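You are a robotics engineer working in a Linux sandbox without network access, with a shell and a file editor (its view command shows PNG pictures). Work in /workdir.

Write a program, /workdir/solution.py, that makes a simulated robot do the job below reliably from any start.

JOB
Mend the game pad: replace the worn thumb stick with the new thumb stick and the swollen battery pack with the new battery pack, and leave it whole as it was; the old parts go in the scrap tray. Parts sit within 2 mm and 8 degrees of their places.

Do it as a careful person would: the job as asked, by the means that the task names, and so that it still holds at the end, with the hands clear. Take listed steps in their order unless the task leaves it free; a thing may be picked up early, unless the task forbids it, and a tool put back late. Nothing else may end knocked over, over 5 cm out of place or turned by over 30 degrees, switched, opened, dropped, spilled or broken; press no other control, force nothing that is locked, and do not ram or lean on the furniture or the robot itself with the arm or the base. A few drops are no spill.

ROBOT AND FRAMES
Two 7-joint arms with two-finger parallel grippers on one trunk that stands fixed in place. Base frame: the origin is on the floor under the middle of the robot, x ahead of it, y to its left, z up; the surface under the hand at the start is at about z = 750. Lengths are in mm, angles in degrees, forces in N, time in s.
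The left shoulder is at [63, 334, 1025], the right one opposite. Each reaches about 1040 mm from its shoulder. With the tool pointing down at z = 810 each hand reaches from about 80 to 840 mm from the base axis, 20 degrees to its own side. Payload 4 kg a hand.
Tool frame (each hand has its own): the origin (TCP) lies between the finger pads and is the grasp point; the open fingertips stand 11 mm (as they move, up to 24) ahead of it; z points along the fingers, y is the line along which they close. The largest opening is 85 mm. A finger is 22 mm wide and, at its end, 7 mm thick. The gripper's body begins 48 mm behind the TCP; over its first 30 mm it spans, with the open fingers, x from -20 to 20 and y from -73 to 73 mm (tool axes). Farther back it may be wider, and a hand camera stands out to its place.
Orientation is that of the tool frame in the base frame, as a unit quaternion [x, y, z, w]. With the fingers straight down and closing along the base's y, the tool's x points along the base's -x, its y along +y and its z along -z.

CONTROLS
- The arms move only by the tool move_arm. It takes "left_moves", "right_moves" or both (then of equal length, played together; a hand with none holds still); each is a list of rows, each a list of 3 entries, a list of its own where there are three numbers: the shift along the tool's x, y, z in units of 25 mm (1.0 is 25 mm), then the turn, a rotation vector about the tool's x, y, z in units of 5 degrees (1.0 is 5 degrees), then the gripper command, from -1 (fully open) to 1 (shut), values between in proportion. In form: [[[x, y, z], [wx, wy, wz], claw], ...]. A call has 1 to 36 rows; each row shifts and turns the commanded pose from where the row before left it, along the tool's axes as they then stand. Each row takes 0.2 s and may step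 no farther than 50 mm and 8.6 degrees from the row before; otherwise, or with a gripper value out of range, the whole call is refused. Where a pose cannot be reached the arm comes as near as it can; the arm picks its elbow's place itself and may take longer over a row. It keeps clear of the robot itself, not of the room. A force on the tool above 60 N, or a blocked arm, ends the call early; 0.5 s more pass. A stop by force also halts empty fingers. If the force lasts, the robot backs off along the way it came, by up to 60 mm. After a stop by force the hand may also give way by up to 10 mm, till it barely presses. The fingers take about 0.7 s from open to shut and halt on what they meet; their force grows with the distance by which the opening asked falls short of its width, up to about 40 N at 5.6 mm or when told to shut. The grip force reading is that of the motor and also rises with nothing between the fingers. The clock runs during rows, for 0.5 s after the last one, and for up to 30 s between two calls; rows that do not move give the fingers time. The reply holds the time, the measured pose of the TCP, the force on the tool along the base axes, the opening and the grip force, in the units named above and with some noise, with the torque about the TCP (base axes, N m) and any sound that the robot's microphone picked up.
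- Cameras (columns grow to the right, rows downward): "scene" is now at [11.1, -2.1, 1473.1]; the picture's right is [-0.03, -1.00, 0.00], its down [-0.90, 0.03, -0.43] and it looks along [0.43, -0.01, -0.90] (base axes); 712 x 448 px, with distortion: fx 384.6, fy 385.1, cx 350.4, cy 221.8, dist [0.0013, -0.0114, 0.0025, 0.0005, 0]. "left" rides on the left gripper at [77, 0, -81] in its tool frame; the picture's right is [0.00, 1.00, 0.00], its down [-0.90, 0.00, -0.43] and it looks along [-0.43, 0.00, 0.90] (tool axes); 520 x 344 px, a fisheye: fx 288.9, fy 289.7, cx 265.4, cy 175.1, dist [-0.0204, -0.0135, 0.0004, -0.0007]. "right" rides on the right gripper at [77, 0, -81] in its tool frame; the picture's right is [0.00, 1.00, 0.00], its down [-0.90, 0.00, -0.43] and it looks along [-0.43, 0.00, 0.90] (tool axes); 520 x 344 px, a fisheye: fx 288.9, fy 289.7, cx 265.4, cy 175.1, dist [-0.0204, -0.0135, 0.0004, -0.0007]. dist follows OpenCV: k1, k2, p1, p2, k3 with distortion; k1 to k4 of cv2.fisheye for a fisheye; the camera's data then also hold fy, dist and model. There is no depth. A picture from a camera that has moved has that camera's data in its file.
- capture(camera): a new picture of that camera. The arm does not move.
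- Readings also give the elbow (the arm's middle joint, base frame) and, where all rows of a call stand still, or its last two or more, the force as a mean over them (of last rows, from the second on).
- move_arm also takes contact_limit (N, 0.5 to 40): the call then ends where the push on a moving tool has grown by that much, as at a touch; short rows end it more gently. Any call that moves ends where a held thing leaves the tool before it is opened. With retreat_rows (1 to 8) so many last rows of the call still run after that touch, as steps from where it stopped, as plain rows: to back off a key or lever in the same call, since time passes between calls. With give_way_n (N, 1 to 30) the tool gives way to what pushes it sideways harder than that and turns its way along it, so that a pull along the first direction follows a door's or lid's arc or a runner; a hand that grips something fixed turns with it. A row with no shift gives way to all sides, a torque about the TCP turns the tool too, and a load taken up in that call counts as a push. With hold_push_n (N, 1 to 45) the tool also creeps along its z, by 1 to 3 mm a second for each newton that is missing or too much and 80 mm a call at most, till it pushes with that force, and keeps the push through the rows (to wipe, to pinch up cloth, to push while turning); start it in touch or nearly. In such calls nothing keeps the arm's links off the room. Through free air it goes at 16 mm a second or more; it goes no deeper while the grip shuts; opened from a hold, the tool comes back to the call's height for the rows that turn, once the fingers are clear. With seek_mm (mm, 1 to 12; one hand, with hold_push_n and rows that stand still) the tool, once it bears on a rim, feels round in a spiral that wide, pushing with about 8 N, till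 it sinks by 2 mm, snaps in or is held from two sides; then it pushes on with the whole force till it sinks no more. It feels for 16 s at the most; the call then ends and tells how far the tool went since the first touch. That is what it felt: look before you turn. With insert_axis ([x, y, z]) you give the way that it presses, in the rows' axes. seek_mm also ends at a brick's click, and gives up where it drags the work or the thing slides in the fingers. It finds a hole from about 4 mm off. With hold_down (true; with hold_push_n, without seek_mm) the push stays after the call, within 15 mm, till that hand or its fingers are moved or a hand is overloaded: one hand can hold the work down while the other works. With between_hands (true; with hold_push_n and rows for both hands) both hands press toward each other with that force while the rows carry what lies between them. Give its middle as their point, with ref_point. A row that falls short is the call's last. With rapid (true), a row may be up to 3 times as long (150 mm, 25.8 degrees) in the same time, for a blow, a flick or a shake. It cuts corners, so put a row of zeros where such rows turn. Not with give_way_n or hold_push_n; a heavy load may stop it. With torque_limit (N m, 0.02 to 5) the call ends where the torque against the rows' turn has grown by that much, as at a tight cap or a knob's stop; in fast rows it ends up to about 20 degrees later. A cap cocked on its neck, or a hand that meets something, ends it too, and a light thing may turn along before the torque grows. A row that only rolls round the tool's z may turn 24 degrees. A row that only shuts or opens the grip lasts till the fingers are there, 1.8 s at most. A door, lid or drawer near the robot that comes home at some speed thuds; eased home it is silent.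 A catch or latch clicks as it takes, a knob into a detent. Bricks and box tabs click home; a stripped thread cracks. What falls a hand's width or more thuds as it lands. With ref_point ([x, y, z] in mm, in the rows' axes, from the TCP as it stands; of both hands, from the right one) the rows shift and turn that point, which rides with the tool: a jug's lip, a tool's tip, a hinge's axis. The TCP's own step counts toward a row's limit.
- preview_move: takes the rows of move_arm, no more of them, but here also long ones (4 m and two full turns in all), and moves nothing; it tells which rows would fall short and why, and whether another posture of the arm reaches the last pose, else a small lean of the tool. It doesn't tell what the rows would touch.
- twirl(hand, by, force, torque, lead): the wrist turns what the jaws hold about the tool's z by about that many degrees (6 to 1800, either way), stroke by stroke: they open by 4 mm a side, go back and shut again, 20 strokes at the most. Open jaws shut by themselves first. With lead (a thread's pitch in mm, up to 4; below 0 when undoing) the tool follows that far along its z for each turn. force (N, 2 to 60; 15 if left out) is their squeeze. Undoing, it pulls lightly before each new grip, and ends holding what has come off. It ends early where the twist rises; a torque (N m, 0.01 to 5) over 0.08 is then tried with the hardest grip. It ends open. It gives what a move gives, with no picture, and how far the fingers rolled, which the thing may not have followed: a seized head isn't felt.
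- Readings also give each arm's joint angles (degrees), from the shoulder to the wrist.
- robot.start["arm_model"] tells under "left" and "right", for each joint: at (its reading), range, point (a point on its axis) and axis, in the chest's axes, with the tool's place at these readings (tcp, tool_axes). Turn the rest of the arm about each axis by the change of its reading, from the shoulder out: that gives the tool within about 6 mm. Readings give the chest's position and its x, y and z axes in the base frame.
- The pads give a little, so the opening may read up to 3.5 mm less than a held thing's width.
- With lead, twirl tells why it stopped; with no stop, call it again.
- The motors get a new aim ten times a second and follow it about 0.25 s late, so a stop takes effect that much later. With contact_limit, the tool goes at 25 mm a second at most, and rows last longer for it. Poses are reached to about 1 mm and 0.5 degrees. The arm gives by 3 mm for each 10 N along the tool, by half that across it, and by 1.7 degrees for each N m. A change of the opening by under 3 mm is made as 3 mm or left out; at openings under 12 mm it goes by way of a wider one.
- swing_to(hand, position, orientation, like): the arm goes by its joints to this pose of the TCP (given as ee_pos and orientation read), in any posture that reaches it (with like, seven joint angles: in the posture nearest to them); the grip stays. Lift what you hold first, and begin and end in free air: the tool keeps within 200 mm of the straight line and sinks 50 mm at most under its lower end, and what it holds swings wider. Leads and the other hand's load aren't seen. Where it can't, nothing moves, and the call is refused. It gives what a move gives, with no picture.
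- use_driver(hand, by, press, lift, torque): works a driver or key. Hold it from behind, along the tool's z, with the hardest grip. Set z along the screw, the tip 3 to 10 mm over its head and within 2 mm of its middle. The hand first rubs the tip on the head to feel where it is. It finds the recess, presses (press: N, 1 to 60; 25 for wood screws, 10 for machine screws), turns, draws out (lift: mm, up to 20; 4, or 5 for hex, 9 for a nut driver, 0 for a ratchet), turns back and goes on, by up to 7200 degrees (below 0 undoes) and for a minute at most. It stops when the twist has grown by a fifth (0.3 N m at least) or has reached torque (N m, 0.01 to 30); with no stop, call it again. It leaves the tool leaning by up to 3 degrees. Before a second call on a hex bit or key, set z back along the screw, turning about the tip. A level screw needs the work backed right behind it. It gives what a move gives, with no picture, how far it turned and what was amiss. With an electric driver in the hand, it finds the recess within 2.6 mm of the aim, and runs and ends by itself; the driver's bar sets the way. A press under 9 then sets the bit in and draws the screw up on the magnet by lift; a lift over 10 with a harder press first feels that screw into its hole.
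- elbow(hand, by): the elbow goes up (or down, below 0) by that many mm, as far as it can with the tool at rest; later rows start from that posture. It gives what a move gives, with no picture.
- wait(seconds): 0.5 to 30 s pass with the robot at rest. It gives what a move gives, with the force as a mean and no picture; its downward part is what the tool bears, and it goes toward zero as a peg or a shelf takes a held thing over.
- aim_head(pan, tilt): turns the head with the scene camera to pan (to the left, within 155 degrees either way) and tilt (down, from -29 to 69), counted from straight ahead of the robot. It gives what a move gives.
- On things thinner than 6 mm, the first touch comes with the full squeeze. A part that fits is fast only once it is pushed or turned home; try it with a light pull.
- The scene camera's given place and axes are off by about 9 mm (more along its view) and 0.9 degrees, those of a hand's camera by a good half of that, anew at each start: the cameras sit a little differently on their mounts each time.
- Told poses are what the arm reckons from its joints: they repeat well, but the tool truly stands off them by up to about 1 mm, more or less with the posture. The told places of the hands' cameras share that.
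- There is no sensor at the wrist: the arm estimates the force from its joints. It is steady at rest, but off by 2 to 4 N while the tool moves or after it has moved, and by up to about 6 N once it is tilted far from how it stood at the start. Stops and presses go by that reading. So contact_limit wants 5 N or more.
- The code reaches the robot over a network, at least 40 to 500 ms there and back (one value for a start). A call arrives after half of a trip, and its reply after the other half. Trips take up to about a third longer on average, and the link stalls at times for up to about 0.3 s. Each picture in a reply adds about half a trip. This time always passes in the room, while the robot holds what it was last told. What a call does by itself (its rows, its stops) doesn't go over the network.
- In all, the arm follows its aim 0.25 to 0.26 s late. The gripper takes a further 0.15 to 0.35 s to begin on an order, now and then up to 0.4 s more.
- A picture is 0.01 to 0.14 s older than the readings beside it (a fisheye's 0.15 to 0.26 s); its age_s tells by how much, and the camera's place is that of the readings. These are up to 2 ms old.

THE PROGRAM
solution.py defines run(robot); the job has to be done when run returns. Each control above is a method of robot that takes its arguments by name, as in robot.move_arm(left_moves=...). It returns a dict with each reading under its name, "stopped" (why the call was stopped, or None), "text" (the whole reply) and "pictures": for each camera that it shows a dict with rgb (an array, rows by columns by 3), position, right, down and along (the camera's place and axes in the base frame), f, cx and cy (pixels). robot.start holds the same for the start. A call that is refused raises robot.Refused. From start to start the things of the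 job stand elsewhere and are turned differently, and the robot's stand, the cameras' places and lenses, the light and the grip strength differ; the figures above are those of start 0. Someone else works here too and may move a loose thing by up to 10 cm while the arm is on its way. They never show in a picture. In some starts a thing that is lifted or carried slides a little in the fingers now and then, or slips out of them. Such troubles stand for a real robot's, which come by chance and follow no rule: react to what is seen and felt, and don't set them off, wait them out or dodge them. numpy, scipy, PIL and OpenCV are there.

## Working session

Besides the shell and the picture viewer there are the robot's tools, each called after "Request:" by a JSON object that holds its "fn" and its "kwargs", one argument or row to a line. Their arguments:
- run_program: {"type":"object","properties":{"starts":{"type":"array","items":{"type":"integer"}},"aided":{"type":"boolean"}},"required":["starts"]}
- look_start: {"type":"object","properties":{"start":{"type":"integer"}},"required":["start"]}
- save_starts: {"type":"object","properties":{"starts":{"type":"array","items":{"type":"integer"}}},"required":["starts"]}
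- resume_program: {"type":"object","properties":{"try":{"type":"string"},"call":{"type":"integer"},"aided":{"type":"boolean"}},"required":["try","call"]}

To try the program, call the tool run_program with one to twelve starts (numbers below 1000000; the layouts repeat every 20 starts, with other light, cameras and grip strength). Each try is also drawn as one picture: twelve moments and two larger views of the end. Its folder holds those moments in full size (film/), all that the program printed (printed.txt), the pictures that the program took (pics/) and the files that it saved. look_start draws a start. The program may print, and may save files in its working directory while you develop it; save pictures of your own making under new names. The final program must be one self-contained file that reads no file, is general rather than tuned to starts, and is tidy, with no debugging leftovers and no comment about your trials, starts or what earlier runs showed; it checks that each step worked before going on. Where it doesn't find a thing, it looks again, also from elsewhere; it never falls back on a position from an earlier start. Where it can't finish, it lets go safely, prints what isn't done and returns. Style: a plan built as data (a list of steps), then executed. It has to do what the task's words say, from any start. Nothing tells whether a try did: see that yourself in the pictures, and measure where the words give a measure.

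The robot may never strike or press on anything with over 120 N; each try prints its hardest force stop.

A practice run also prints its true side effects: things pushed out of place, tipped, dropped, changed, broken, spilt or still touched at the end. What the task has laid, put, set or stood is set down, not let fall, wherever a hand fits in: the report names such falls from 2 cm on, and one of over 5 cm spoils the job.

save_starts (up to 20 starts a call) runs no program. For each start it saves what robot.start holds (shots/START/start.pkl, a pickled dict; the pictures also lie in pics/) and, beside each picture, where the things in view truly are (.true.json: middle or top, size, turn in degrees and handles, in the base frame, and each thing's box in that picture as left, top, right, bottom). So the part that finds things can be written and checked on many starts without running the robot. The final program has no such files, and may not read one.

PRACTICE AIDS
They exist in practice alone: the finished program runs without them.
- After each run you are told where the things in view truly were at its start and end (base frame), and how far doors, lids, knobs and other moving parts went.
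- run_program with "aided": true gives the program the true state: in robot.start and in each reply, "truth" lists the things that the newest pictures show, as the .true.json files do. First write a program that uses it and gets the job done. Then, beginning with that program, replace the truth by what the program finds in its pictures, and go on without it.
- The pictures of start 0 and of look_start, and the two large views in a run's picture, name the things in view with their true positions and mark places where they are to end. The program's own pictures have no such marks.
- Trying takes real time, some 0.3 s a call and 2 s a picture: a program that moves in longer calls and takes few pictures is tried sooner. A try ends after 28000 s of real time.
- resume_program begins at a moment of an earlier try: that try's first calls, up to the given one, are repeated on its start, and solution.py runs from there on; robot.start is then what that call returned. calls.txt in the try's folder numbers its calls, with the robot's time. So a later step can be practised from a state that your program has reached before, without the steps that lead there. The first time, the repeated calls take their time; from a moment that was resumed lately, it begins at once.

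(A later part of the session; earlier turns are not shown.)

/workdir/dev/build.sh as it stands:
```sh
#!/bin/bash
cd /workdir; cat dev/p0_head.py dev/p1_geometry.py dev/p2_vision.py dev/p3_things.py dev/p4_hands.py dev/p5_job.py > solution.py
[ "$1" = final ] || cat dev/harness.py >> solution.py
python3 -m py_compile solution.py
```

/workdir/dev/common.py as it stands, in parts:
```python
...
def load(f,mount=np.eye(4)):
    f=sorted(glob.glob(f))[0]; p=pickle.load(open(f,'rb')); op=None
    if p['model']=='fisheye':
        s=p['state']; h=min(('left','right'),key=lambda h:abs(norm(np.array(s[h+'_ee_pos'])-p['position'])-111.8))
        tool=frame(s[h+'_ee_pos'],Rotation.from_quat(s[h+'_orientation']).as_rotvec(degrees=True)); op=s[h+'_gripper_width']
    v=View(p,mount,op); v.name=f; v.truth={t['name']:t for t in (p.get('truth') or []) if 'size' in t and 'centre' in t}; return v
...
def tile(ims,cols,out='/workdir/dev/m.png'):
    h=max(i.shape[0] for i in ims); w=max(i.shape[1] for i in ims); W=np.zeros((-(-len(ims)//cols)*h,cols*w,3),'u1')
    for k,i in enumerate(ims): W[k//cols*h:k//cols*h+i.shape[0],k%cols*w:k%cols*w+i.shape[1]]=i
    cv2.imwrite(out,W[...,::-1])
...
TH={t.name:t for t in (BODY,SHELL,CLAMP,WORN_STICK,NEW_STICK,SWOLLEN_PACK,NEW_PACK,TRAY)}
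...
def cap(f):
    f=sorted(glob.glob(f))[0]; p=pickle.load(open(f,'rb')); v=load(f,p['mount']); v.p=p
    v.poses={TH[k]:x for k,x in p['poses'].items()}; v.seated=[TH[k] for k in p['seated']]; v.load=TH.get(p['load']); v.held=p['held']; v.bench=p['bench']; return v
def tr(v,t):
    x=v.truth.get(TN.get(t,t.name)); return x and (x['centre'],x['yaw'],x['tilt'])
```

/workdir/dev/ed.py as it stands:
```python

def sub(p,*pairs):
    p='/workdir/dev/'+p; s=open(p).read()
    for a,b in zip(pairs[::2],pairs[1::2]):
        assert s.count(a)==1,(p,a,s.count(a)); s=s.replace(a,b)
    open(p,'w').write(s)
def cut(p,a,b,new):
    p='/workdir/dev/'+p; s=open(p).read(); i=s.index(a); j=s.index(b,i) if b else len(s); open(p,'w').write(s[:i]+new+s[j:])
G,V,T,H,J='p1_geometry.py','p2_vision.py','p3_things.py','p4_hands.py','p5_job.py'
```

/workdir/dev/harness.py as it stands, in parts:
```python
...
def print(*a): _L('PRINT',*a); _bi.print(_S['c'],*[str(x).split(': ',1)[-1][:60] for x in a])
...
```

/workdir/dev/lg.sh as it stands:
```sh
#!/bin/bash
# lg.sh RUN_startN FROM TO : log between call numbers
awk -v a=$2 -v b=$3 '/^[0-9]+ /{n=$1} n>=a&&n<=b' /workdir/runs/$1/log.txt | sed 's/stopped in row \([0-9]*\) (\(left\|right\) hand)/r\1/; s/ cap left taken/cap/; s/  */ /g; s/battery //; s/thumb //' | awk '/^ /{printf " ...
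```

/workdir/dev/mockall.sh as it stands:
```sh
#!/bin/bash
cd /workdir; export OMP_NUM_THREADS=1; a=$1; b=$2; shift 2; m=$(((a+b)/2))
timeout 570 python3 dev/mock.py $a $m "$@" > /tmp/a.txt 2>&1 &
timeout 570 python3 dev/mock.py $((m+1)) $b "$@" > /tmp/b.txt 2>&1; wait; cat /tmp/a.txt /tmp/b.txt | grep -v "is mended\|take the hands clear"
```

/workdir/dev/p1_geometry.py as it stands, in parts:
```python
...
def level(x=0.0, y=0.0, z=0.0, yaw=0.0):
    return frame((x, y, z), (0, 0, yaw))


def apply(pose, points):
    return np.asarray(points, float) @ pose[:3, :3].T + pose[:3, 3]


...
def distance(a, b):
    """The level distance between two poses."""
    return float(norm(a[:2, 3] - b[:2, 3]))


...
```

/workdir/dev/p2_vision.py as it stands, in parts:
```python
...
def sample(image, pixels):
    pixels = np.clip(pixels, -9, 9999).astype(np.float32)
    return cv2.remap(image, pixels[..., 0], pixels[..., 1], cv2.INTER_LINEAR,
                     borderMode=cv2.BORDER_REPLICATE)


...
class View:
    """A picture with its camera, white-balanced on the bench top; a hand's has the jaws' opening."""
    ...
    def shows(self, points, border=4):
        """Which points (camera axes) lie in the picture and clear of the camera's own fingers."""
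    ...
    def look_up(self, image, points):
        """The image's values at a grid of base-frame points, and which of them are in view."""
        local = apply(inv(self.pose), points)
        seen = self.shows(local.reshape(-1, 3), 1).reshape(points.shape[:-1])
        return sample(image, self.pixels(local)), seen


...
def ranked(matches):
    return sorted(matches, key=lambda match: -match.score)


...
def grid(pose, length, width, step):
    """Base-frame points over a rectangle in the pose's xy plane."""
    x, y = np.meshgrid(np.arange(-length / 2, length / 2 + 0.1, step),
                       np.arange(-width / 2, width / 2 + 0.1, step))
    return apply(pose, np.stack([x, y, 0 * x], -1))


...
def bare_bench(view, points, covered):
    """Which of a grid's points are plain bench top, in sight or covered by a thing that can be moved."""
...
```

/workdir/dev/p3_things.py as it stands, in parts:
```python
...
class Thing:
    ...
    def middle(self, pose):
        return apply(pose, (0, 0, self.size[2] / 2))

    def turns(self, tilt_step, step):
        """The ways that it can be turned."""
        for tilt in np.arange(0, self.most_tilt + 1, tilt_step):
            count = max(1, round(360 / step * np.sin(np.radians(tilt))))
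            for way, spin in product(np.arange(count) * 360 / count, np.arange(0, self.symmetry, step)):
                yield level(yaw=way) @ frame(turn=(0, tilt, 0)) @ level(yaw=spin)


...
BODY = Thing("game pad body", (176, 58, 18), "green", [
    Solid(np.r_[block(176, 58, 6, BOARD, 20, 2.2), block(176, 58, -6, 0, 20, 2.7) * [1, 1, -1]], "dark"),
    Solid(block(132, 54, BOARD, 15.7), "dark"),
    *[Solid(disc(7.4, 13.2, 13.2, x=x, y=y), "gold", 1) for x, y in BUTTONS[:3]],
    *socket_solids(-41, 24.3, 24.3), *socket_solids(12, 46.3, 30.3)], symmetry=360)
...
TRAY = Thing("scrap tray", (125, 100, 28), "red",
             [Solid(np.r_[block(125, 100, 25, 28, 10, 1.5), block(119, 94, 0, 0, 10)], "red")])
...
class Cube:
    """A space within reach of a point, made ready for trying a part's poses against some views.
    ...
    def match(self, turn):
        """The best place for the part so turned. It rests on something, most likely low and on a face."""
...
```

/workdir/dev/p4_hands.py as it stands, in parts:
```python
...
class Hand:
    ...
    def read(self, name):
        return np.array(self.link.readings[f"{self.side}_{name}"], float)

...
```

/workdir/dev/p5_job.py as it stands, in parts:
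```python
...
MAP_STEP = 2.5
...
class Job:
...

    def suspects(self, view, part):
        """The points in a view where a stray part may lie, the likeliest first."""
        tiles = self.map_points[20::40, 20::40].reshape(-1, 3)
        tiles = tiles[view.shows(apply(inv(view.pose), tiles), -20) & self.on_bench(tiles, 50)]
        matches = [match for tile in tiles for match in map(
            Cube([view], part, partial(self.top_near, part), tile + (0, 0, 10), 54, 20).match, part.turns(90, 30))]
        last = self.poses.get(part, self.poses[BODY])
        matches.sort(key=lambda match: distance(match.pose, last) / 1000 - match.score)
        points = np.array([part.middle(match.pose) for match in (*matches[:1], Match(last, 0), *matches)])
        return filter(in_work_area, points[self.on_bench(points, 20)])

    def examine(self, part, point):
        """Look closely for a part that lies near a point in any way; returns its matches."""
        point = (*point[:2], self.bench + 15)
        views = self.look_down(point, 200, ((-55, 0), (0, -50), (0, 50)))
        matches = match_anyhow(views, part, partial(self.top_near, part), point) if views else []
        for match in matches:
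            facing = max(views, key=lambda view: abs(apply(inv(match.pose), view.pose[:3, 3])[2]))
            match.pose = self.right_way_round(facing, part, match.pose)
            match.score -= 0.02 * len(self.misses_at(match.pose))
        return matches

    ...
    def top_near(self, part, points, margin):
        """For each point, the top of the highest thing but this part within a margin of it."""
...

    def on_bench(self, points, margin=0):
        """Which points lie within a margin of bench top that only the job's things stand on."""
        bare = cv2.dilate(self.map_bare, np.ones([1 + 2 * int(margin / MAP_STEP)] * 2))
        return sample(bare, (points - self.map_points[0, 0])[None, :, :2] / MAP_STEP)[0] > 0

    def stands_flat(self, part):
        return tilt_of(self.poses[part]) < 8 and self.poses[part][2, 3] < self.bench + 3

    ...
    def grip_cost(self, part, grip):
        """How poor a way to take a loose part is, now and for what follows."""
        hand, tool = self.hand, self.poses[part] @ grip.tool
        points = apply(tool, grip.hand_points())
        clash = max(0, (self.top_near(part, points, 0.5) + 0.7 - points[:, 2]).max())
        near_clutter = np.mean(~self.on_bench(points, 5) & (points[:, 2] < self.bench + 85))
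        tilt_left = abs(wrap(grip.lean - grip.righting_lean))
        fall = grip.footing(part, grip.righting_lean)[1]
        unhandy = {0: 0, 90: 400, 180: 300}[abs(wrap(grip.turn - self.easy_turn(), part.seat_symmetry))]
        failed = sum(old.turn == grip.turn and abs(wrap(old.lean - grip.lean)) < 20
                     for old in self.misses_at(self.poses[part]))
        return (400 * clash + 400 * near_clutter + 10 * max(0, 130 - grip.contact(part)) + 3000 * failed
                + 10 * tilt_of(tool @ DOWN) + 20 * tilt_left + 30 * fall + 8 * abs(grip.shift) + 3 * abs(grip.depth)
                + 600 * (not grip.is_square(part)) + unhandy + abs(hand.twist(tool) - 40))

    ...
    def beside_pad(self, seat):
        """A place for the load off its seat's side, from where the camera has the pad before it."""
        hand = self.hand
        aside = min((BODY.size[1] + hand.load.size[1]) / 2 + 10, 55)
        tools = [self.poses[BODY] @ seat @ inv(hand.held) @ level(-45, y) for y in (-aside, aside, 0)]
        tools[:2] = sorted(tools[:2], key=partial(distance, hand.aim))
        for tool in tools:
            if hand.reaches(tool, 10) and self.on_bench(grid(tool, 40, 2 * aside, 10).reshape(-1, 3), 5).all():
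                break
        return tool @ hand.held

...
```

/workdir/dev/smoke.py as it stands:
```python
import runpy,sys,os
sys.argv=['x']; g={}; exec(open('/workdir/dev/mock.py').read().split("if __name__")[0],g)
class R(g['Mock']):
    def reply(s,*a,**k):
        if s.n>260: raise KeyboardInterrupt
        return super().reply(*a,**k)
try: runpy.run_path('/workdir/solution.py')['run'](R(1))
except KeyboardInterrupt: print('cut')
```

```bash
cd /workdir && N=5 dev/mockall.sh 20 31 0.004 0.01 | cut -c1-110
```

```text
20 OK t581 calls 251 pics 54 real 38 
    150 SLIP new battery pack z763 
    152 "fit the new battery pack: the new battery pack has slipped 
    216 MOVED face shell 
    220 "put the face shell back: the fingers missed the face shell 
21 OK t537 calls 226 pics 51 real 39 
    27 MOVED new battery pack 
    99 SLIDE new thumb stick 
    156 fall battery clamp 39 
    156 SLIP battery clamp z750 
    157 "put the battery clamp back: the battery clamp has slipped
22 OK t444 calls 186 pics 40 real 19 
    157 SLIDE battery clamp 
23 OK t450 calls 184 pics 40 real 21 
    101 SLIDE new thumb stick 
24 OK t676 calls 313 pics 96 real 186 
    205 MOVED new thumb stick 
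    208 "fit the new thumb stick: the fingers missed the new thumb stick 
25 OK t559 calls 235 pics 50 real 41 
    40 SLIP face shell z790 
    41 "take the face shell off: the face shell has slipped 
    41 MOVED new battery pack 
    41 COLLISION left 10 
    58 COLLISION left 20
26 OK t672 calls 291 pics 64 real 61 
    46 MOVED face shell 
    153 fall new battery pack 34 
    153 SLIP new battery pack z750 
    154 "fit the new battery pack: the new battery pack has slipped 
    171 fall new battery pack 35
27 OK t457 calls 196 pics 43 real 42 
    119 fall swollen battery pack 44 
    119 SLIP swollen battery pack z754 
    120 "scrap the swollen battery pack: the swollen battery pack has slipped 
28 OK t451 calls 190 pics 41 real 23 
    14 MOVED new thumb stick 
    35 SLIDE face shell 
29 OK t589 calls 250 pics 56 real 54 
    99 SLIDE new thumb stick 
    101 fall new thumb stick 23 
    101 SLIP new thumb stick z763 
    102 "fit the new thumb stick: the new thumb stick has slipped 
    170 fall new battery pack 21
30 OK t468 calls 194 pics 40 real 20 
31 OK t587 calls 243 pics 57 real 63 
    11 MOVED new battery pack 
    111 fall new thumb stick 26 
    111 SLIP new thumb stick z763 
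    112 "fit the new thumb stick: the new thumb stick has slipped 
    115 MOVED face shell
```

```bash
cd /workdir && LOG=1 N=1 python3 dev/mock.py 24 24 0.004 0.01 >/dev/null; grep -E "examine \[|> search|spot|PRINT" /tmp/mock/log.txt | cut -c1-120 | head -40; cat dev/lf.sh
```

```text
      spot game pad body (368.0 14.4 750.0 y-45.1 t0.0) ['0.83']
      spot scrap tray (296.0 -160.5 750.0 y180.0 t0.0) ['1.00']
      spot new thumb stick False []
      spot new battery pack (245.9 168.4 750.0 y74.2 t0.0) ['1.00']
      spot game pad body (370.6 22.2 750.0 y-45.0 t0.0) ['0.99', '0.99']
      spot game pad body (369.3 21.4 750.0 y-45.0 t0.0) ['1.00', '1.00']
      spot game pad body (369.5 21.3 750.0 y-45.0 t0.0) ['1.00', '1.00']
      spot game pad body (373.5 15.9 750.0 y-45.1 t0.0) ['1.00', '1.00']
      spot game pad body (374.6 16.5 750.0 y-45.0 t0.0) ['1.00', '1.00']
      spot game pad body (374.4 16.7 750.0 y-45.0 t0.0) ['1.00', '1.00']
> search new thumb stick
      examine [372.  19.] -0.37 [386.  67. 764.] T162 -0.43 [388.  68. 766.] T77
      examine [315.  75.] -0.04 [308.  65. 765.] T7 -0.04 [323.  81. 767.] T24
      examine [189.  57.] -0.07 [183.  43. 760.] T102 -0.07 [183.  45. 761.] T104
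      examine [189.  99.] -0.04 [184.  64. 760.] T98 -0.04 [184.  65. 760.] T98
      examine [186. 130.] -0.04 [184. 104. 760.] T98 -0.04 [184. 104. 760.] T99
      examine [456.  61.] -0.46 [427.  28. 761.] T108 -0.46 [433.  22. 761.] T108
      examine [316.   3.] -0.32 [298.  54. 761.] T88 -0.32 [298.  54. 761.] T88
      examine [374. -66.] -0.04 [418. -45. 766.] T10 -0.05 [419. -45. 767.] T16
      examine [274.  36.] -0.01 [309.  66. 766.] T12 -0.01 [306.  64. 766.] T0
      examine [191.  -5.] -0.07 [184.  21. 761.] T103 -0.08 [184.  17. 760.] T102
      examine [193. 189.]
      examine [191. -45.] -0.08 [184. -22. 761.] T103 -0.08 [184. -30. 760.] T102
      examine [421. -47.] -0.03 [418. -45. 766.] T11 -0.03 [418. -45. 765.] T6
      examine [ 189. -101.] -0.26 [183. -50. 761.] T106 -0.26 [184. -50. 761.] T103
      examine [591.  63.] -0.23 [611. 112. 761.] T90 -0.23 [610. 112. 761.] T90
      examine [437. 301.] 0.66 [438. 300. 764.] T0 0.65 [438. 300. 763.] T1
      spot face shell (397.5 157.5 750.0 y-15.0 t0.0) ['1.00', '1.00']
      spot battery clamp (277.4 -37.4 750.0 y-45.0 t0.0) ['1.00']
      spot scrap tray (300.2 -155.0 750.0 y180.0 t0.0) ['0.96', '0.96']
      spot scrap tray (300.0 -155.0 750.0 y179.9 t0.0) ['1.00', '1.00']
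      spot new thumb stick (438.1 300.1 750.0 y146.2 t0.0) ['0.98', '0.98']
PRINT fit the new thumb stick: the fingers missed the new thumb stick
> search new thumb stick
      examine [441. 349.] 0.68 [441. 350. 763.] T0 0.67 [441. 349. 763.] T0
      spot new thumb stick (440.7 349.5 750.0 y156.3 t0.0) ['1.00', '1.00']
      spot scrap tray (299.9 -154.8 750.0 y-180.0 t0.0) ['0.91', '0.91']
      spot scrap tray (300.0 -155.0 750.0 y180.0 t0.0) ['1.00', '1.00']
      spot new battery pack (250.0 171.9 750.0 y73.9 t0.0) ['1.00', '1.00']
      spot battery clamp (277.4 -37.4 750.0 y-45.0 t0.0) ['1.00']
#!/bin/bash
# lf.sh RUN_startN FROM TO : only the telling lines
/workdir/dev/lg.sh $1 $2 $3 ${4:-260} | grep -v "^[0-9]* l \(move\|swin\|aim_\)[^|:]*$" | grep -v "^[0-9]* cap *$" | grep -v "^> \(examine\|let_go\|install\|search\|pick_up\|scrap\|set_aside\|in_tray\)" | sed 's/ F [-0-9. ]* w / w /; s/ j [-0-9]* [-0-9]* [-0-9]* / /; s/ anyhow [^|]*|//; s/ move [0-9]* / /; s/ t[0-9]* P / /'
```

```bash
cd /workdir && cat > dev/t10.py <<'EOF'
exec(open('dev/common.py').read()); exec(open('dev/p4_hands.py').read()); exec(open('dev/p5_job.py').read())
import re,time; cv2.setNumThreads(1); out={}; maps=[]
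for d in sorted(glob.glob('runs/019_start*')):
    pic,pose,_=pickle.load(open(d+'/base.pkl','rb')); ov=View(pic,np.eye(4)); ov.pose=pose; j=Job.__new__(Job); j.map_bare=None
    part=None; ex=False; seen=set()
    for l in open(d+'/log.txt'):
        m=re.match(r'(\d+) +cap left',l)
        if l.startswith('> set_aside') and j.map_bare is None: part='map'
        elif part=='map':
            if m:
                v=cap('%s/cap_%03d_left.pkl'%(d,int(m[1]))); j.poses,j.seated,j.bench=v.poses,v.seated,v.bench; part=None
                j.map_points=grid(level(400,80,j.bench),560,1000,MAP_STEP); j.map_bare=bare_bench(ov,j.map_points,j.top_near(None,j.map_points,16)>j.bench)
                im=ov.look_up(ov.picture['rgb'],j.map_points)[0].copy(); im[j.map_bare==0]//=np.array([1,2,2],'u1'); maps.append(cv2.resize(im.transpose(1,0,2)[::-1,::-1],None,fx=.8,fy=.8))
        elif l.startswith('> search'): part=TH[l[9:].strip()]
        elif l.startswith('> examine'): ex=True
        elif l.startswith('      examine'): ex=False
        elif l.startswith(('>','PRINT','      spot')): part=None
        elif m and part and not ex and part not in(BODY,TRAY):
            v=cap('%s/cap_%03d_left.pkl'%(d,int(m[1]))); t=tr(v,part)
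            if not t or v.pose[2,3]<1000 or not v.shows(apply(inv(v.pose),[t[0]]),10)[0]: continue
            key=(part.name,tuple(np.round(np.array(t[0])/10)),tuple(np.round(v.pose[:2,3]/150)))
            if key in seen: continue
            seen.add(key); j.poses,j.seated=v.poses,v.seated; t0=time.time()
            tiles=j.map_points[20::40,20::40].reshape(-1,3); tiles=tiles[v.shows(apply(inv(v.pose),tiles),-20)&j.on_bench(tiles,50)]
            ms=ranked(mm for tl in tiles for mm in map(Cube([v],part,partial(j.top_near,part),tl+(0,0,10),54,20).match,part.turns(90,30)))
            dd=[norm((part.middle(x.pose)-t[0])[:2]) for x in ms]
            out.setdefault(part.name,[]).append('%s:%s t%d %.2f/%.2f'%(d[14:],m[1],t[2],max([x.score for x,e in zip(ms,dd) if e<30]+[-1]),max([x.score for x,e in zip(ms,dd) if e>=45]+[-1])))
for k,x in out.items(): print(k,' | '.join(x))
tile(maps,4); print(time.time()-t0)
EOF
timeout 550 python3 dev/t10.py
```

```text
new thumb stick 0:117 t0 0.47/0.28 | 1:115 t0 0.31/0.16 | 2:113 t103 0.29/0.41 | 2:159 t103 0.09/0.33 | 2:179 t0 0.59/0.34 | 3:117 t92 0.30/0.39 | 3:206 t92 0.31/0.36 | 3:231 t92 0.25/0.39 | 3:254 t92 0.19/0.33 | 3:275 t92 0.28/0.29 | 4:119 t107 0.31/0.36 | 4:525 t107 0.33/0.29 | 9:146 t0 0.45/0.29
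new battery pack 0:174 t0 0.43/0.06 | 0:198 t0 0.42/0.11 | 1:245 t0 0.52/0.06 | 1:263 t21 0.43/0.07 | 1:299 t20 0.37/0.07 | 10:160 t56 0.46/0.08 | 2:236 t90 0.29/0.11 | 2:307 t90 0.30/0.10 | 2:569 t90 0.31/0.13
battery clamp 10:76 t0 0.35/0.43 | 16:74 t180 0.26/0.58 | 16:116 t180 0.43/0.51 | 16:160 t180 0.41/0.53 | 16:381 t180 0.35/0.53 | 16:418 t180 0.34/0.49 | 16:477 t180 0.25/0.47
face shell 11:50 t27 0.20/0.03 | 11:212 t20 0.07/0.04 | 13:50 t0 0.13/0.04 | 13:218 t0 0.13/0.04 | 13:234 t0 0.12/0.03 | 13:411 t0 0.11/0.07
worn thumb stick 19:102 t111 0.19/-0.00 | 19:155 t112 0.07/0.18 | 19:212 t112 0.07/0.16 | 19:342 t112 0.17/0.14 | 19:411 t111 0.20/0.06 | 19:471 t110 0.22/0.19 | 5:102 t43 -0.04/0.13 | 9:100 t0 0.01/0.16
swollen battery pack 9:192 t0 0.35/0.57 | 9:261 t0 0.37/0.54 | 9:281 t0 0.39/0.50 | 9:345 t0 0.25/0.43 | 9:427 t0 0.36/0.48 | 9:490 t0 0.31/0.40 | 9:514 t0 0.42/0.61
11.873427867889404
```

View /workdir/dev/m.png

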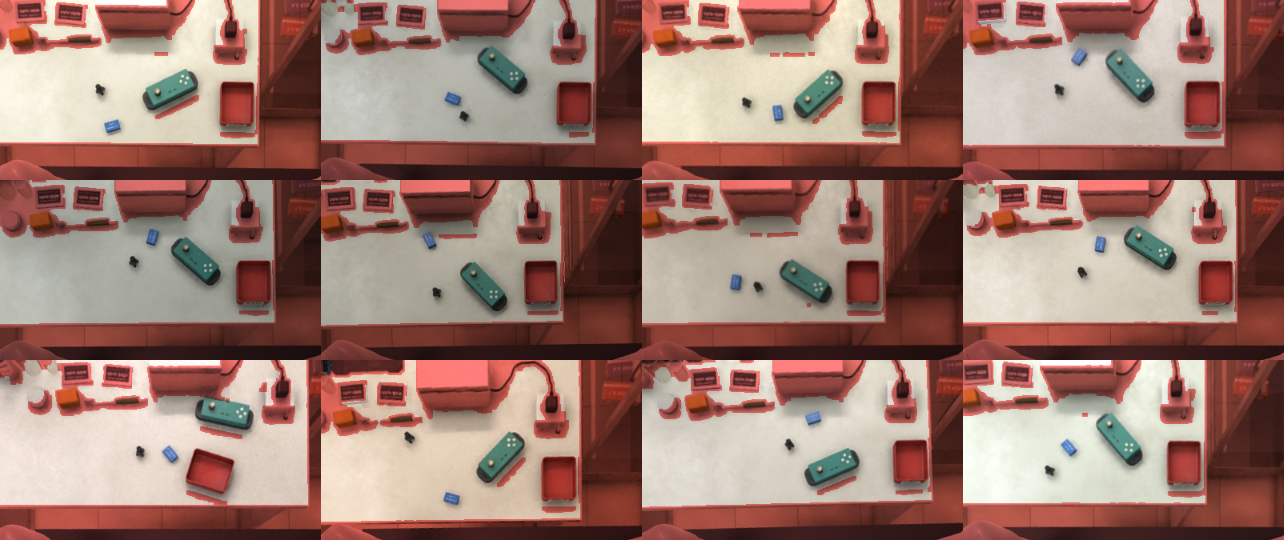

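```bash
cd /workdir && python3 - <<'EOF'
exec(open('/workdir/dev/ed.py').read())
cut(J,'    def suspects','    def examine','''    def suspects(self, view, part):
        """The points in a view where a stray part may lie, the likeliest first."""
        def ground(points, margin):
            return np.where(self.on_bench(points, 20), self.top_near(part, points, margin), np.inf)

        tiles = self.map_points[20::40, 20::40].reshape(-1, 3)
        cubes = [Cube([view], part, ground, tile + (0, 0, 10), 54, 20)
                 for tile in tiles[view.shows(apply(inv(view.pose), tiles), -20)]]
        matches = [cube.match(turn) for cube in cubes if np.isfinite(cube.under).any() for turn in part.turns(90, 30)]
        last = self.poses.get(part, self.poses[BODY])
        matches.sort(key=lambda match: distance(match.pose, last) / 1000 - match.score)
        poses = [match.pose for match in matches if match.score > 0]
        return filter(in_work_area, map(part.middle, (*poses[:1], last, *poses)))

''')
cut(J,'    def on_bench','    def stands_flat','''    def on_bench(self, points, speck):
        """Which points lie over bench top that only the job's things and specks this small are on."""
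        bare = cv2.morphologyEx(self.map_bare, cv2.MORPH_CLOSE, np.ones([1 + 2 * int(speck / MAP_STEP)] * 2))
        cells = (points - self.map_points[0, 0])[..., :2] / MAP_STEP
        return sample(bare, cells.reshape(len(cells), -1, 2)).reshape(cells.shape[:-1]) > 0

''')
sub(J,"self.on_bench(grid(tool, 40, 2 * aside, 10).reshape(-1, 3), 5)","self.on_bench(grid(tool, 40, 2 * aside, 10), 8)","~self.on_bench(points, 5)","~self.on_bench(points, 8)")
cut('t10.py',"            tiles=j.map","for k,x in out","""            ex_=[]; r='-'
            for p in j.suspects(v,part):
                if all(norm((p-o)[:2])>30 for o in ex_):
                    ex_.append(p)
                    if np.abs((p-t[0])[:2]).max()<38: r=len(ex_); break
            out.setdefault(part.name,[]).append('%s:%s t%d #%s%s'%(d[14:],m[1],t[2],r,'' if r==1 else ' @%d,%d'%tuple(ex_[0][:2])))
""")
EOF
timeout 570 python3 dev/t10.py
```

```text
new thumb stick 0:117 t0 #1 | 1:115 t0 #1 | 2:113 t103 #1 | 2:159 t103 #1 | 2:179 t0 #1 | 3:117 t92 #1 | 3:206 t92 #1 | 3:231 t92 #1 | 3:254 t92 #2 @561,-53 | 3:275 t92 #1 | 4:119 t107 #1 | 4:525 t107 #1 | 9:146 t0 #1
new battery pack 0:174 t0 #1 | 0:198 t0 #1 | 1:245 t0 #1 | 1:263 t21 #1 | 1:299 t20 #1 | 10:160 t56 #1 | 2:236 t90 #1 | 2:307 t90 #1 | 2:569 t90 #1
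battery clamp 10:76 t0 #2 @385,33 | 16:74 t180 #2 @344,71 | 16:116 t180 #1 | 16:160 t180 #1 | 16:381 t180 #6 @240,476 | 16:418 t180 #- @626,538 | 16:477 t180 #- @639,501
face shell 11:50 t27 #1 | 11:212 t20 #1 | 13:50 t0 #1 | 13:218 t0 #1 | 13:234 t0 #1 | 13:411 t0 #1
worn thumb stick 19:102 t111 #1 | 19:155 t112 #1 | 19:212 t112 #1 | 19:342 t112 #1 | 19:411 t111 #1 | 19:471 t110 #1 | 5:102 t43 #2 @305,-215 | 9:100 t0 #1
swollen battery pack 9:192 t0 #3 @288,19 | 9:261 t0 #1 | 9:281 t0 #1 | 9:345 t0 #1 | 9:427 t0 #1 | 9:490 t0 #1 | 9:514 t0 #1
12.060848712921143
```

```bash
cd /workdir && cat > dev/dropsB.py <<'EOF'
DROPS={0:[('ns',1,.4,65),('np',2,.6,0)],1:[('ns',2,1,0),('np',2,1,0)],2:[('ns',1,1,65),('np',1,.6,65)],3:[('ns',2,.5,65),('np',2,.8,20)],
4:[('ns',2,.9,65),('sp',1,.15,0)],5:[('ws',1,.2,0),('sp',1,.3,0)],9:[('ws',1,.6,65),('sp',1,.7,0)],19:[('ws',1,0,65),('sp',1,0,0)]}
EOF
dev/build.sh && python3 dev/smoke.py && cat dev/dropsB.py >> solution.py
```

```text
188 The game pad is mended.
```

Request:
{"fn": "run_program", "kwargs": {
  "starts": [0,1,2,3,4,5,9,19],
  "aided": true
}}

```text
start 0: the program ran to its end; ended at 764 s after 313 calls; force stops 0; side effects: none; picture: runs/020_start0/film.png
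truly, at the start (base frame, mm): game pad body middle [394.0, 47.0, 759.0], turned -64.0 degrees; battery pack middle [284.0, 225.0, 754.0], turned 107.0 degrees; thumb stick middle [393.0, 262.0, 763.0], turned -17.0 degrees; face shell middle [394.0, 47.0, 772.0], turned -64.0 degrees; worn thumb stick middle [375.0, 84.0, 777.0], turned -64.0 degrees; scrap tray top [350.0, -155.0, 754.0], turned -90.0 degrees; heating plate plug middle [555.0, -130.0, 783.0], turned 90.0 degrees; toothbrush middle [545.0, 360.0, 758.0], turned 94.0 degrees; cleaning sponge middle [550.0, 500.0, 761.0]; scrap tray middle [350.0, -155.0, 764.0], turned -90.0 degrees; spare battery middle [630.0, 355.0, 752.0], turned 85.0 degrees; spare battery middle [635.0, 480.0, 752.0], turned 94.0 degrees; small plastic cup middle [648.0, 550.0, 770.0], turned 90.0 degrees; heating plate cord middle [662.0, -65.0, 762.0]; alcohol pad tin middle [555.0, 595.0, 757.0], turned 90.0 degrees; lid middle [638.0, 677.0, 860.0], turned -90.0 degrees
truly, at the end (base frame, mm): game pad body middle [389.0, 49.0, 759.0], turned -64.0 degrees; thumb stick middle [371.0, 86.0, 777.0], turned 116.0 degrees; face shell middle [389.0, 49.0, 772.0], turned -65.0 degrees; worn thumb stick middle [376.0, -156.0, 767.0], turned -10.0 degrees; swollen battery pack middle [328.0, -155.0, 758.0], turned -65.0 degrees; scrap tray top [350.0, -155.0, 754.0], turned -90.0 degrees; cleaning sponge middle [550.0, 500.0, 761.0]; alcohol pad tin middle [555.0, 595.0, 757.0], turned 90.0 degrees; toothbrush middle [545.0, 360.0, 758.0], turned 94.0 degrees; lid middle [638.0, 677.0, 860.0], turned -90.0 degrees; spare battery middle [635.0, 480.0, 752.0], turned 94.0 degrees; small plastic cup middle [648.0, 550.0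, 770.0], turned 90.0 degrees; big plastic cup middle [650.0, 611.0, 785.0], turned 90.0 degrees; alcohol bottle middle [638.0, 677.0, 806.0], turned -90.0 degrees; scrap tray middle [350.0, -155.0, 764.0], turned -90.0 degrees; spare battery middle [630.0, 355.0, 752.0], turned 85.0 degrees
112 the new thumb stick has slipped
187 the new battery pack has slipped
208 the new battery pack has slipped
276 the face shell has slipped
313 The game pad is mended.

start 1: the program ran to its end; ended at 673 s after 276 calls; force stops 0; side effects: none; picture: runs/020_start1/film.png
truly, at the start (base frame, mm): game pad body middle [455.0, 15.0, 759.0], turned -129.0 degrees; battery pack middle [366.0, 168.0, 754.0], turned 69.0 degrees; thumb stick middle [311.0, 132.0, 763.0], turned -121.0 degrees; face shell middle [455.0, 15.0, 772.0], turned -129.0 degrees; worn thumb stick middle [481.0, 47.0, 777.0], turned -129.0 degrees; scrap tray top [350.0, -205.0, 754.0], turned -90.0 degrees; heating plate plug middle [555.0, -180.0, 783.0], turned 90.0 degrees; scrap tray middle [350.0, -205.0, 764.0], turned -90.0 degrees; toothbrush middle [545.0, 310.0, 758.0], turned 94.0 degrees; spare battery middle [630.0, 305.0, 752.0], turned 85.0 degrees; cleaning sponge middle [550.0, 450.0, 761.0]; heating plate middle [640.0, 100.0, 790.0], turned 90.0 degrees; heating plate cord middle [662.0, -115.0, 762.0]; spare battery middle [635.0, 430.0, 752.0], turned 94.0 degrees; small plastic cup middle [648.0, 500.0, 770.0], turned 90.0 degrees; alcohol pad tin middle [555.0, 545.0, 757.0], turned 90.0 degrees
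truly, at the end (base frame, mm): game pad body middle [446.0, 18.0, 759.0], turned -130.0 degrees; thumb stick middle [473.0, 49.0, 777.0], turned -40.0 degrees; face shell middle [446.0, 18.0, 772.0], turned -130.0 degrees; worn thumb stick middle [376.0, -204.0, 767.0], turned -162.0 degrees; swollen battery pack middle [328.0, -207.0, 758.0], turned -152.0 degrees; scrap tray top [350.0, -205.0, 754.0], turned -90.0 degrees; cleaning sponge middle [550.0, 450.0, 761.0]; alcohol pad tin middle [555.0, 545.0, 757.0], turned 90.0 degrees; lid middle [638.0, 627.0, 860.0], turned -90.0 degrees; scrap tray middle [350.0, -205.0, 764.0], turned -90.0 degrees; toothbrush middle [545.0, 310.0, 758.0], turned 94.0 degrees; alcohol bottle middle [638.0, 627.0, 806.0], turned -90.0 degrees; big plastic cup middle [650.0, 561.0, 785.0], turned 90.0 degrees; small plastic cup middle [648.0, 500.0, 770.0], turned 90.0 degrees; spare battery middle [635.0, 430.0, 752.0], turned 94.0 degrees; lid middle [652.0, 686.0, 831.0], turned -90.0 degrees
108 the new thumb stick has slipped
184 the new battery pack has slipped
276 The game pad is mended.

start 2: the program ran to its end; ended at 330 s after 145 calls; force stops 0; side effects: wm stick is still touched; picture: runs/020_start2/film.png
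truly, at the start (base frame, mm): game pad body middle [462.0, -4.0, 759.0], turned -122.0 degrees; battery pack middle [477.0, 153.0, 754.0], turned 171.0 degrees; thumb stick middle [388.0, 209.0, 763.0], turned -149.0 degrees; face shell middle [462.0, -4.0, 772.0], turned -122.0 degrees; worn thumb stick middle [484.0, 31.0, 777.0], turned -122.0 degrees; scrap tray top [350.0, -205.0, 754.0], turned -90.0 degrees; toothbrush middle [545.0, 310.0, 758.0], turned 94.0 degrees; heating plate plug middle [555.0, -180.0, 783.0], turned 90.0 degrees; spare battery middle [630.0, 305.0, 752.0], turned 85.0 degrees; heating plate middle [640.0, 100.0, 790.0], turned 90.0 degrees; scrap tray middle [350.0, -205.0, 764.0], turned -90.0 degrees; cleaning sponge middle [550.0, 450.0, 761.0]; spare battery middle [635.0, 430.0, 752.0], turned 94.0 degrees; heating plate cord middle [662.0, -115.0, 762.0]; small plastic cup middle [648.0, 500.0, 770.0], turned 90.0 degrees; alcohol pad tin middle [555.0, 545.0, 757.0], turned 90.0 degrees
truly, at the end (base frame, mm): game pad body middle [457.0, -7.0, 759.0], turned -122.0 degrees; battery pack middle [477.0, 153.0, 754.0], turned 171.0 degrees; thumb stick middle [402.0, 228.0, 823.0], turned 124.0 degrees; battery clamp middle [331.0, -91.0, 756.0], turned -122.0 degrees; face shell middle [360.0, 51.0, 759.0], turned -122.0 degrees; worn thumb stick middle [377.0, -204.0, 767.0], turned -154.0 degrees; swollen battery pack middle [451.0, -17.0, 767.0], turned -122.0 degrees; scrap tray top [350.0, -205.0, 754.0], turned -90.0 degrees; toothbrush middle [545.0, 310.0, 758.0], turned 94.0 degrees; spare battery middle [630.0, 305.0, 752.0], turned 85.0 degrees; heating plate middle [640.0, 100.0, 790.0], turned 90.0 degrees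; cleaning sponge middle [550.0, 450.0, 761.0]; spare battery middle [635.0, 430.0, 752.0], turned 94.0 degrees; alcohol pad tin middle [555.0, 545.0, 757.0], turned 90.0 degrees; scrap tray middle [350.0, -205.0, 764.0], turned -90.0 degrees; small plastic cup middle [648.0, 500.0, 770.0], turned 90.0 degrees
108 the new thumb stick has slipped
127 the left arm fell short of its aim
130 the left arm fell short of its aim
133 the left arm fell short of its aim
136 the left arm fell short of its aim
138 the left arm fell short of its aim
140 the left arm fell short of its aim
142 the left arm fell short of its aim
145 Not done: fit the new thumb stick; scrap the swollen battery pack; fit

start 3: the program ran to its end; ended at 620 s after 262 calls; force stops 0; side effects: none; picture: runs/020_start3/film.png
truly, at the start (base frame, mm): game pad body middle [505.0, -119.0, 759.0], turned -102.0 degrees; battery pack middle [387.0, 45.0, 754.0], turned -141.0 degrees; thumb stick middle [392.0, 136.0, 763.0], turned 172.0 degrees; face shell middle [505.0, -119.0, 772.0], turned -102.0 degrees; worn thumb stick middle [514.0, -79.0, 777.0], turned -102.0 degrees; scrap tray top [329.0, -73.0, 754.0], turned -17.0 degrees; heating plate plug middle [555.0, -280.0, 783.0], turned 90.0 degrees; heating plate cord middle [662.0, -215.0, 762.0]; toothbrush middle [545.0, 210.0, 758.0], turned 94.0 degrees; heating plate middle [640.0, 0.0, 790.0], turned 90.0 degrees; spare battery middle [630.0, 205.0, 752.0], turned 85.0 degrees; scrap tray middle [329.0, -73.0, 764.0], turned -17.0 degrees; cleaning sponge middle [550.0, 350.0, 761.0]; spare battery middle [635.0, 330.0, 752.0], turned 94.0 degrees; small plastic cup middle [648.0, 400.0, 770.0], turned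 90.0 degrees
truly, at the end (base frame, mm): game pad body middle [488.0, -108.0, 759.0], turned -102.0 degrees; thumb stick middle [496.0, -68.0, 777.0], turned -11.0 degrees; face shell middle [488.0, -108.0, 772.0], turned -102.0 degrees; worn thumb stick middle [322.0, -96.0, 767.0], turned -122.0 degrees; swollen battery pack middle [336.0, -51.0, 758.0], turned -104.0 degrees; scrap tray top [329.0, -73.0, 754.0], turned -17.0 degrees; alcohol pad tin middle [555.0, 445.0, 757.0], turned 90.0 degrees; lid middle [638.0, 527.0, 860.0], turned -90.0 degrees; cleaning sponge middle [550.0, 350.0, 761.0]; alcohol bottle middle [638.0, 527.0, 806.0], turned -90.0 degrees; lid middle [652.0, 586.0, 831.0], turned -90.0 degrees; heating plate plug middle [555.0, -280.0, 783.0], turned 90.0 degrees; big plastic cup middle [650.0, 461.0, 785.0], turned 90.0 degrees; flux bottle middle [652.0, 586.0, 791.0], turned -90.0 degrees; small plastic cup middle [648.0, 400.0, 770.0], turned 90.0 degrees; lid middle [640.0, 700.0, 786.0], turned -90.0 degrees
110 the new thumb stick has slipped
173 the new battery pack has slipped
262 The game pad is mended.

start 4: the program ran to its end; ended at 1311 s after 447 calls; force stops 0; side effects: none; picture: runs/020_start4/film.png
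truly, at the start (base frame, mm): game pad body middle [372.0, 19.0, 759.0], turned -45.0 degrees; battery pack middle [250.0, 172.0, 754.0], turned 74.0 degrees; thumb stick middle [438.0, 300.0, 763.0], turned -124.0 degrees; face shell middle [372.0, 19.0, 772.0], turned -45.0 degrees; worn thumb stick middle [342.0, 48.0, 777.0], turned -45.0 degrees; scrap tray top [300.0, -155.0, 754.0], turned -90.0 degrees; heating plate plug middle [505.0, -130.0, 783.0], turned 90.0 degrees; heating plate cord middle [612.0, -65.0, 762.0]; scrap tray middle [300.0, -155.0, 764.0], turned -90.0 degrees; heating plate middle [590.0, 150.0, 790.0], turned 90.0 degrees; toothbrush middle [495.0, 360.0, 758.0], turned 94.0 degrees; spare battery middle [580.0, 355.0, 752.0], turned 85.0 degrees; cleaning sponge middle [500.0, 500.0, 761.0]
truly, at the end (base frame, mm): game pad body middle [367.0, 21.0, 759.0], turned -46.0 degrees; battery pack middle [250.0, 172.0, 754.0], turned 74.0 degrees; thumb stick middle [339.0, 50.0, 777.0], turned 44.0 degrees; battery clamp middle [246.0, 6.0, 756.0], turned 0.0 degrees; face shell middle [390.0, 165.0, 759.0], turned -15.0 degrees; worn thumb stick middle [277.0, -165.0, 767.0], turned -13.0 degrees; swollen battery pack middle [272.0, -74.0, 754.0], turned -22.0 degrees; scrap tray top [303.0, -164.0, 754.0], turned -90.0 degrees; scrap tray middle [303.0, -164.0, 764.0], turned -90.0 degrees; heating plate plug middle [505.0, -130.0, 783.0], turned 90.0 degrees; heating plate cord middle [612.0, -65.0, 762.0]
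truly, parts that move: heat dial turns from 0 (shut) to 180 (open) degrees: 0 at the start, 0 to 0 on the way, 0 at the end
112 the new thumb stick has slipped
173 the swollen battery pack has slipped
212 the fingers missed the swollen battery pack
246 the fingers missed the swollen battery pack
297 the fingers missed the swollen battery pack
335 the fingers missed the swollen battery pack
370 the fingers missed the swollen battery pack
410 the fingers missed the swollen battery pack
446 the fingers missed the swollen battery pack
447 Not done: scrap the swollen battery pack; fit the new battery pack; pu

start 5: the program ran to its end; ended at 766 s after 310 calls; force stops 0; side effects: none; picture: runs/020_start5/film.png
truly, at the start (base frame, mm): game pad body middle [340.0, -13.0, 759.0], turned -68.0 degrees; battery pack middle [500.0, 42.0, 754.0], turned -73.0 degrees; thumb stick middle [416.0, 118.0, 763.0], turned 37.0 degrees; face shell middle [340.0, -13.0, 772.0], turned -68.0 degrees; worn thumb stick middle [325.0, 25.0, 777.0], turned -68.0 degrees; scrap tray top [350.0, -255.0, 754.0], turned -90.0 degrees; heating plate plug middle [555.0, -230.0, 783.0], turned 90.0 degrees; heating plate cord middle [662.0, -165.0, 762.0]; scrap tray middle [350.0, -255.0, 764.0], turned -90.0 degrees; toothbrush middle [545.0, 260.0, 758.0], turned 94.0 degrees; heating plate middle [640.0, 50.0, 790.0], turned 90.0 degrees; spare battery middle [630.0, 255.0, 752.0], turned 85.0 degrees; cleaning sponge middle [550.0, 400.0, 761.0]; spare battery middle [635.0, 380.0, 752.0], turned 94.0 degrees
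truly, at the end (base frame, mm): game pad body middle [338.0, -10.0, 759.0], turned -68.0 degrees; thumb stick middle [323.0, 28.0, 777.0], turned 21.0 degrees; face shell middle [338.0, -10.0, 772.0], turned -69.0 degrees; worn thumb stick middle [330.0, -253.0, 767.0], turned -72.0 degrees; swollen battery pack middle [377.0, -258.0, 758.0], turned 167.0 degrees; scrap tray top [350.0, -255.0, 754.0], turned -90.0 degrees; alcohol pad tin middle [555.0, 495.0, 757.0], turned 90.0 degrees; scrap tray middle [350.0, -255.0, 764.0], turned -90.0 degrees; cleaning sponge middle [550.0, 400.0, 761.0]; lid middle [638.0, 577.0, 860.0], turned -90.0 degrees; alcohol bottle middle [638.0, 577.0, 806.0], turned -90.0 degrees; lid middle [652.0, 636.0, 831.0], turned -90.0 degrees; big plastic cup middle [650.0, 511.0, 785.0], turned 90.0 degrees; small plastic cup middle [648.0, 450.0, 770.0], turned 90.0 degrees; heating plate plug middle [555.0, -230.0, 783.0], turned 90.0 degrees; flux bottle middle [652.0, 636.0, 791.0], turned -90.0 degrees
93 the worn thumb stick has slipped
183 the swollen battery pack has slipped
310 The game pad is mended.

start 9: the program ran to its end; ended at 725 s after 268 calls; force stops 0; side effects: none; picture: runs/020_start9/film.png
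truly, at the start (base frame, mm): game pad body middle [426.0, 91.0, 759.0], turned -139.0 degrees; battery pack middle [403.0, 247.0, 754.0], turned -140.0 degrees; thumb stick middle [331.0, 304.0, 763.0], turned 163.0 degrees; face shell middle [426.0, 91.0, 772.0], turned -139.0 degrees; worn thumb stick middle [457.0, 117.0, 777.0], turned -139.0 degrees; scrap tray top [350.0, -105.0, 754.0], turned -90.0 degrees; heating plate plug middle [555.0, -80.0, 783.0], turned 90.0 degrees; toothbrush middle [545.0, 410.0, 758.0], turned 94.0 degrees; cleaning sponge middle [550.0, 550.0, 761.0]; scrap tray middle [350.0, -105.0, 764.0], turned -90.0 degrees; spare battery middle [630.0, 405.0, 752.0], turned 85.0 degrees; spare battery middle [635.0, 530.0, 752.0], turned 94.0 degrees; small plastic cup middle [648.0, 600.0, 770.0], turned 90.0 degrees; heating plate cord middle [662.0, -15.0, 762.0]; alcohol pad tin middle [555.0, 645.0, 757.0], turned 90.0 degrees; heating plate middle [640.0, 200.0, 790.0], turned 90.0 degrees
truly, at the end (base frame, mm): game pad body middle [424.0, 89.0, 759.0], turned -140.0 degrees; thumb stick middle [455.0, 116.0, 777.0], turned -140.0 degrees; face shell middle [424.0, 89.0, 772.0], turned -140.0 degrees; worn thumb stick middle [377.0, -106.0, 767.0], turned -81.0 degrees; swollen battery pack middle [330.0, -103.0, 758.0], turned -177.0 degrees; scrap tray top [350.0, -105.0, 754.0], turned -90.0 degrees; cleaning sponge middle [550.0, 550.0, 761.0]; toothbrush middle [545.0, 410.0, 758.0], turned 94.0 degrees; alcohol pad tin middle [555.0, 645.0, 757.0], turned 90.0 degrees; spare battery middle [635.0, 530.0, 752.0], turned 94.0 degrees; spare battery middle [630.0, 405.0, 752.0], turned 85.0 degrees; lid middle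 [638.0, 727.0, 860.0], turned -90.0 degrees; small plastic cup middle [648.0, 600.0, 770.0], turned 90.0 degrees; big plastic cup middle [650.0, 661.0, 785.0], turned 90.0 degrees; alcohol bottle middle [638.0, 727.0, 806.0], turned -90.0 degrees
91 the worn thumb stick has slipped
149 the swollen battery pack has slipped
174 the fingers missed the swollen battery pack
268 The game pad is mended.

start 19: the program ran to its end; ended at 713 s after 274 calls; force stops 0; side effects: none; picture: runs/020_start19/film.png
truly, at the start (base frame, mm): game pad body middle [357.0, 70.0, 759.0], turned -123.0 degrees; battery pack middle [359.0, 288.0, 754.0], turned -10.0 degrees; thumb stick middle [343.0, 219.0, 763.0], turned -153.0 degrees; face shell middle [357.0, 70.0, 772.0], turned -123.0 degrees; worn thumb stick middle [379.0, 104.0, 777.0], turned -123.0 degrees; scrap tray top [350.0, -105.0, 754.0], turned -90.0 degrees; scrap tray middle [350.0, -105.0, 764.0], turned -90.0 degrees; toothbrush middle [545.0, 410.0, 758.0], turned 94.0 degrees; heating plate plug middle [555.0, -80.0, 783.0], turned 90.0 degrees; spare battery middle [630.0, 405.0, 752.0], turned 85.0 degrees; cleaning sponge middle [550.0, 550.0, 761.0]; spare battery middle [635.0, 530.0, 752.0], turned 94.0 degrees; heating plate middle [640.0, 200.0, 790.0], turned 90.0 degrees; small plastic cup middle [648.0, 600.0, 770.0], turned 90.0 degrees; alcohol pad tin middle [555.0, 645.0, 757.0], turned 90.0 degrees; lid middle [638.0, 727.0, 860.0], turned -90.0 degrees
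truly, at the end (base frame, mm): game pad body middle [348.0, 70.0, 759.0], turned -125.0 degrees; thumb stick middle [372.0, 104.0, 777.0], turned 145.0 degrees; face shell middle [348.0, 70.0, 772.0], turned -125.0 degrees; worn thumb stick middle [377.0, -103.0, 767.0], turned -149.0 degrees; swollen battery pack middle [330.0, -105.0, 758.0], turned -157.0 degrees; scrap tray top [350.0, -105.0, 754.0], turned -90.0 degrees; cleaning sponge middle [550.0, 550.0, 761.0]; toothbrush middle [545.0, 410.0, 758.0], turned 94.0 degrees; alcohol pad tin middle [555.0, 645.0, 757.0], turned 90.0 degrees; spare battery middle [635.0, 530.0, 752.0], turned 94.0 degrees; lid middle [638.0, 727.0, 860.0], turned -90.0 degrees; spare battery middle [630.0, 405.0, 752.0], turned 85.0 degrees; small plastic cup middle [648.0, 600.0, 770.0], turned 90.0 degrees; big plastic cup middle [650.0, 661.0, 785.0], turned 90.0 degrees; alcohol bottle middle [638.0, 727.0, 806.0], turned -90.0 degrees
93 the worn thumb stick has slipped
126 the fingers missed the new thumb stick
166 the swollen battery pack has slipped
181 the fingers missed the swollen battery pack
274 The game pad is mended.
```

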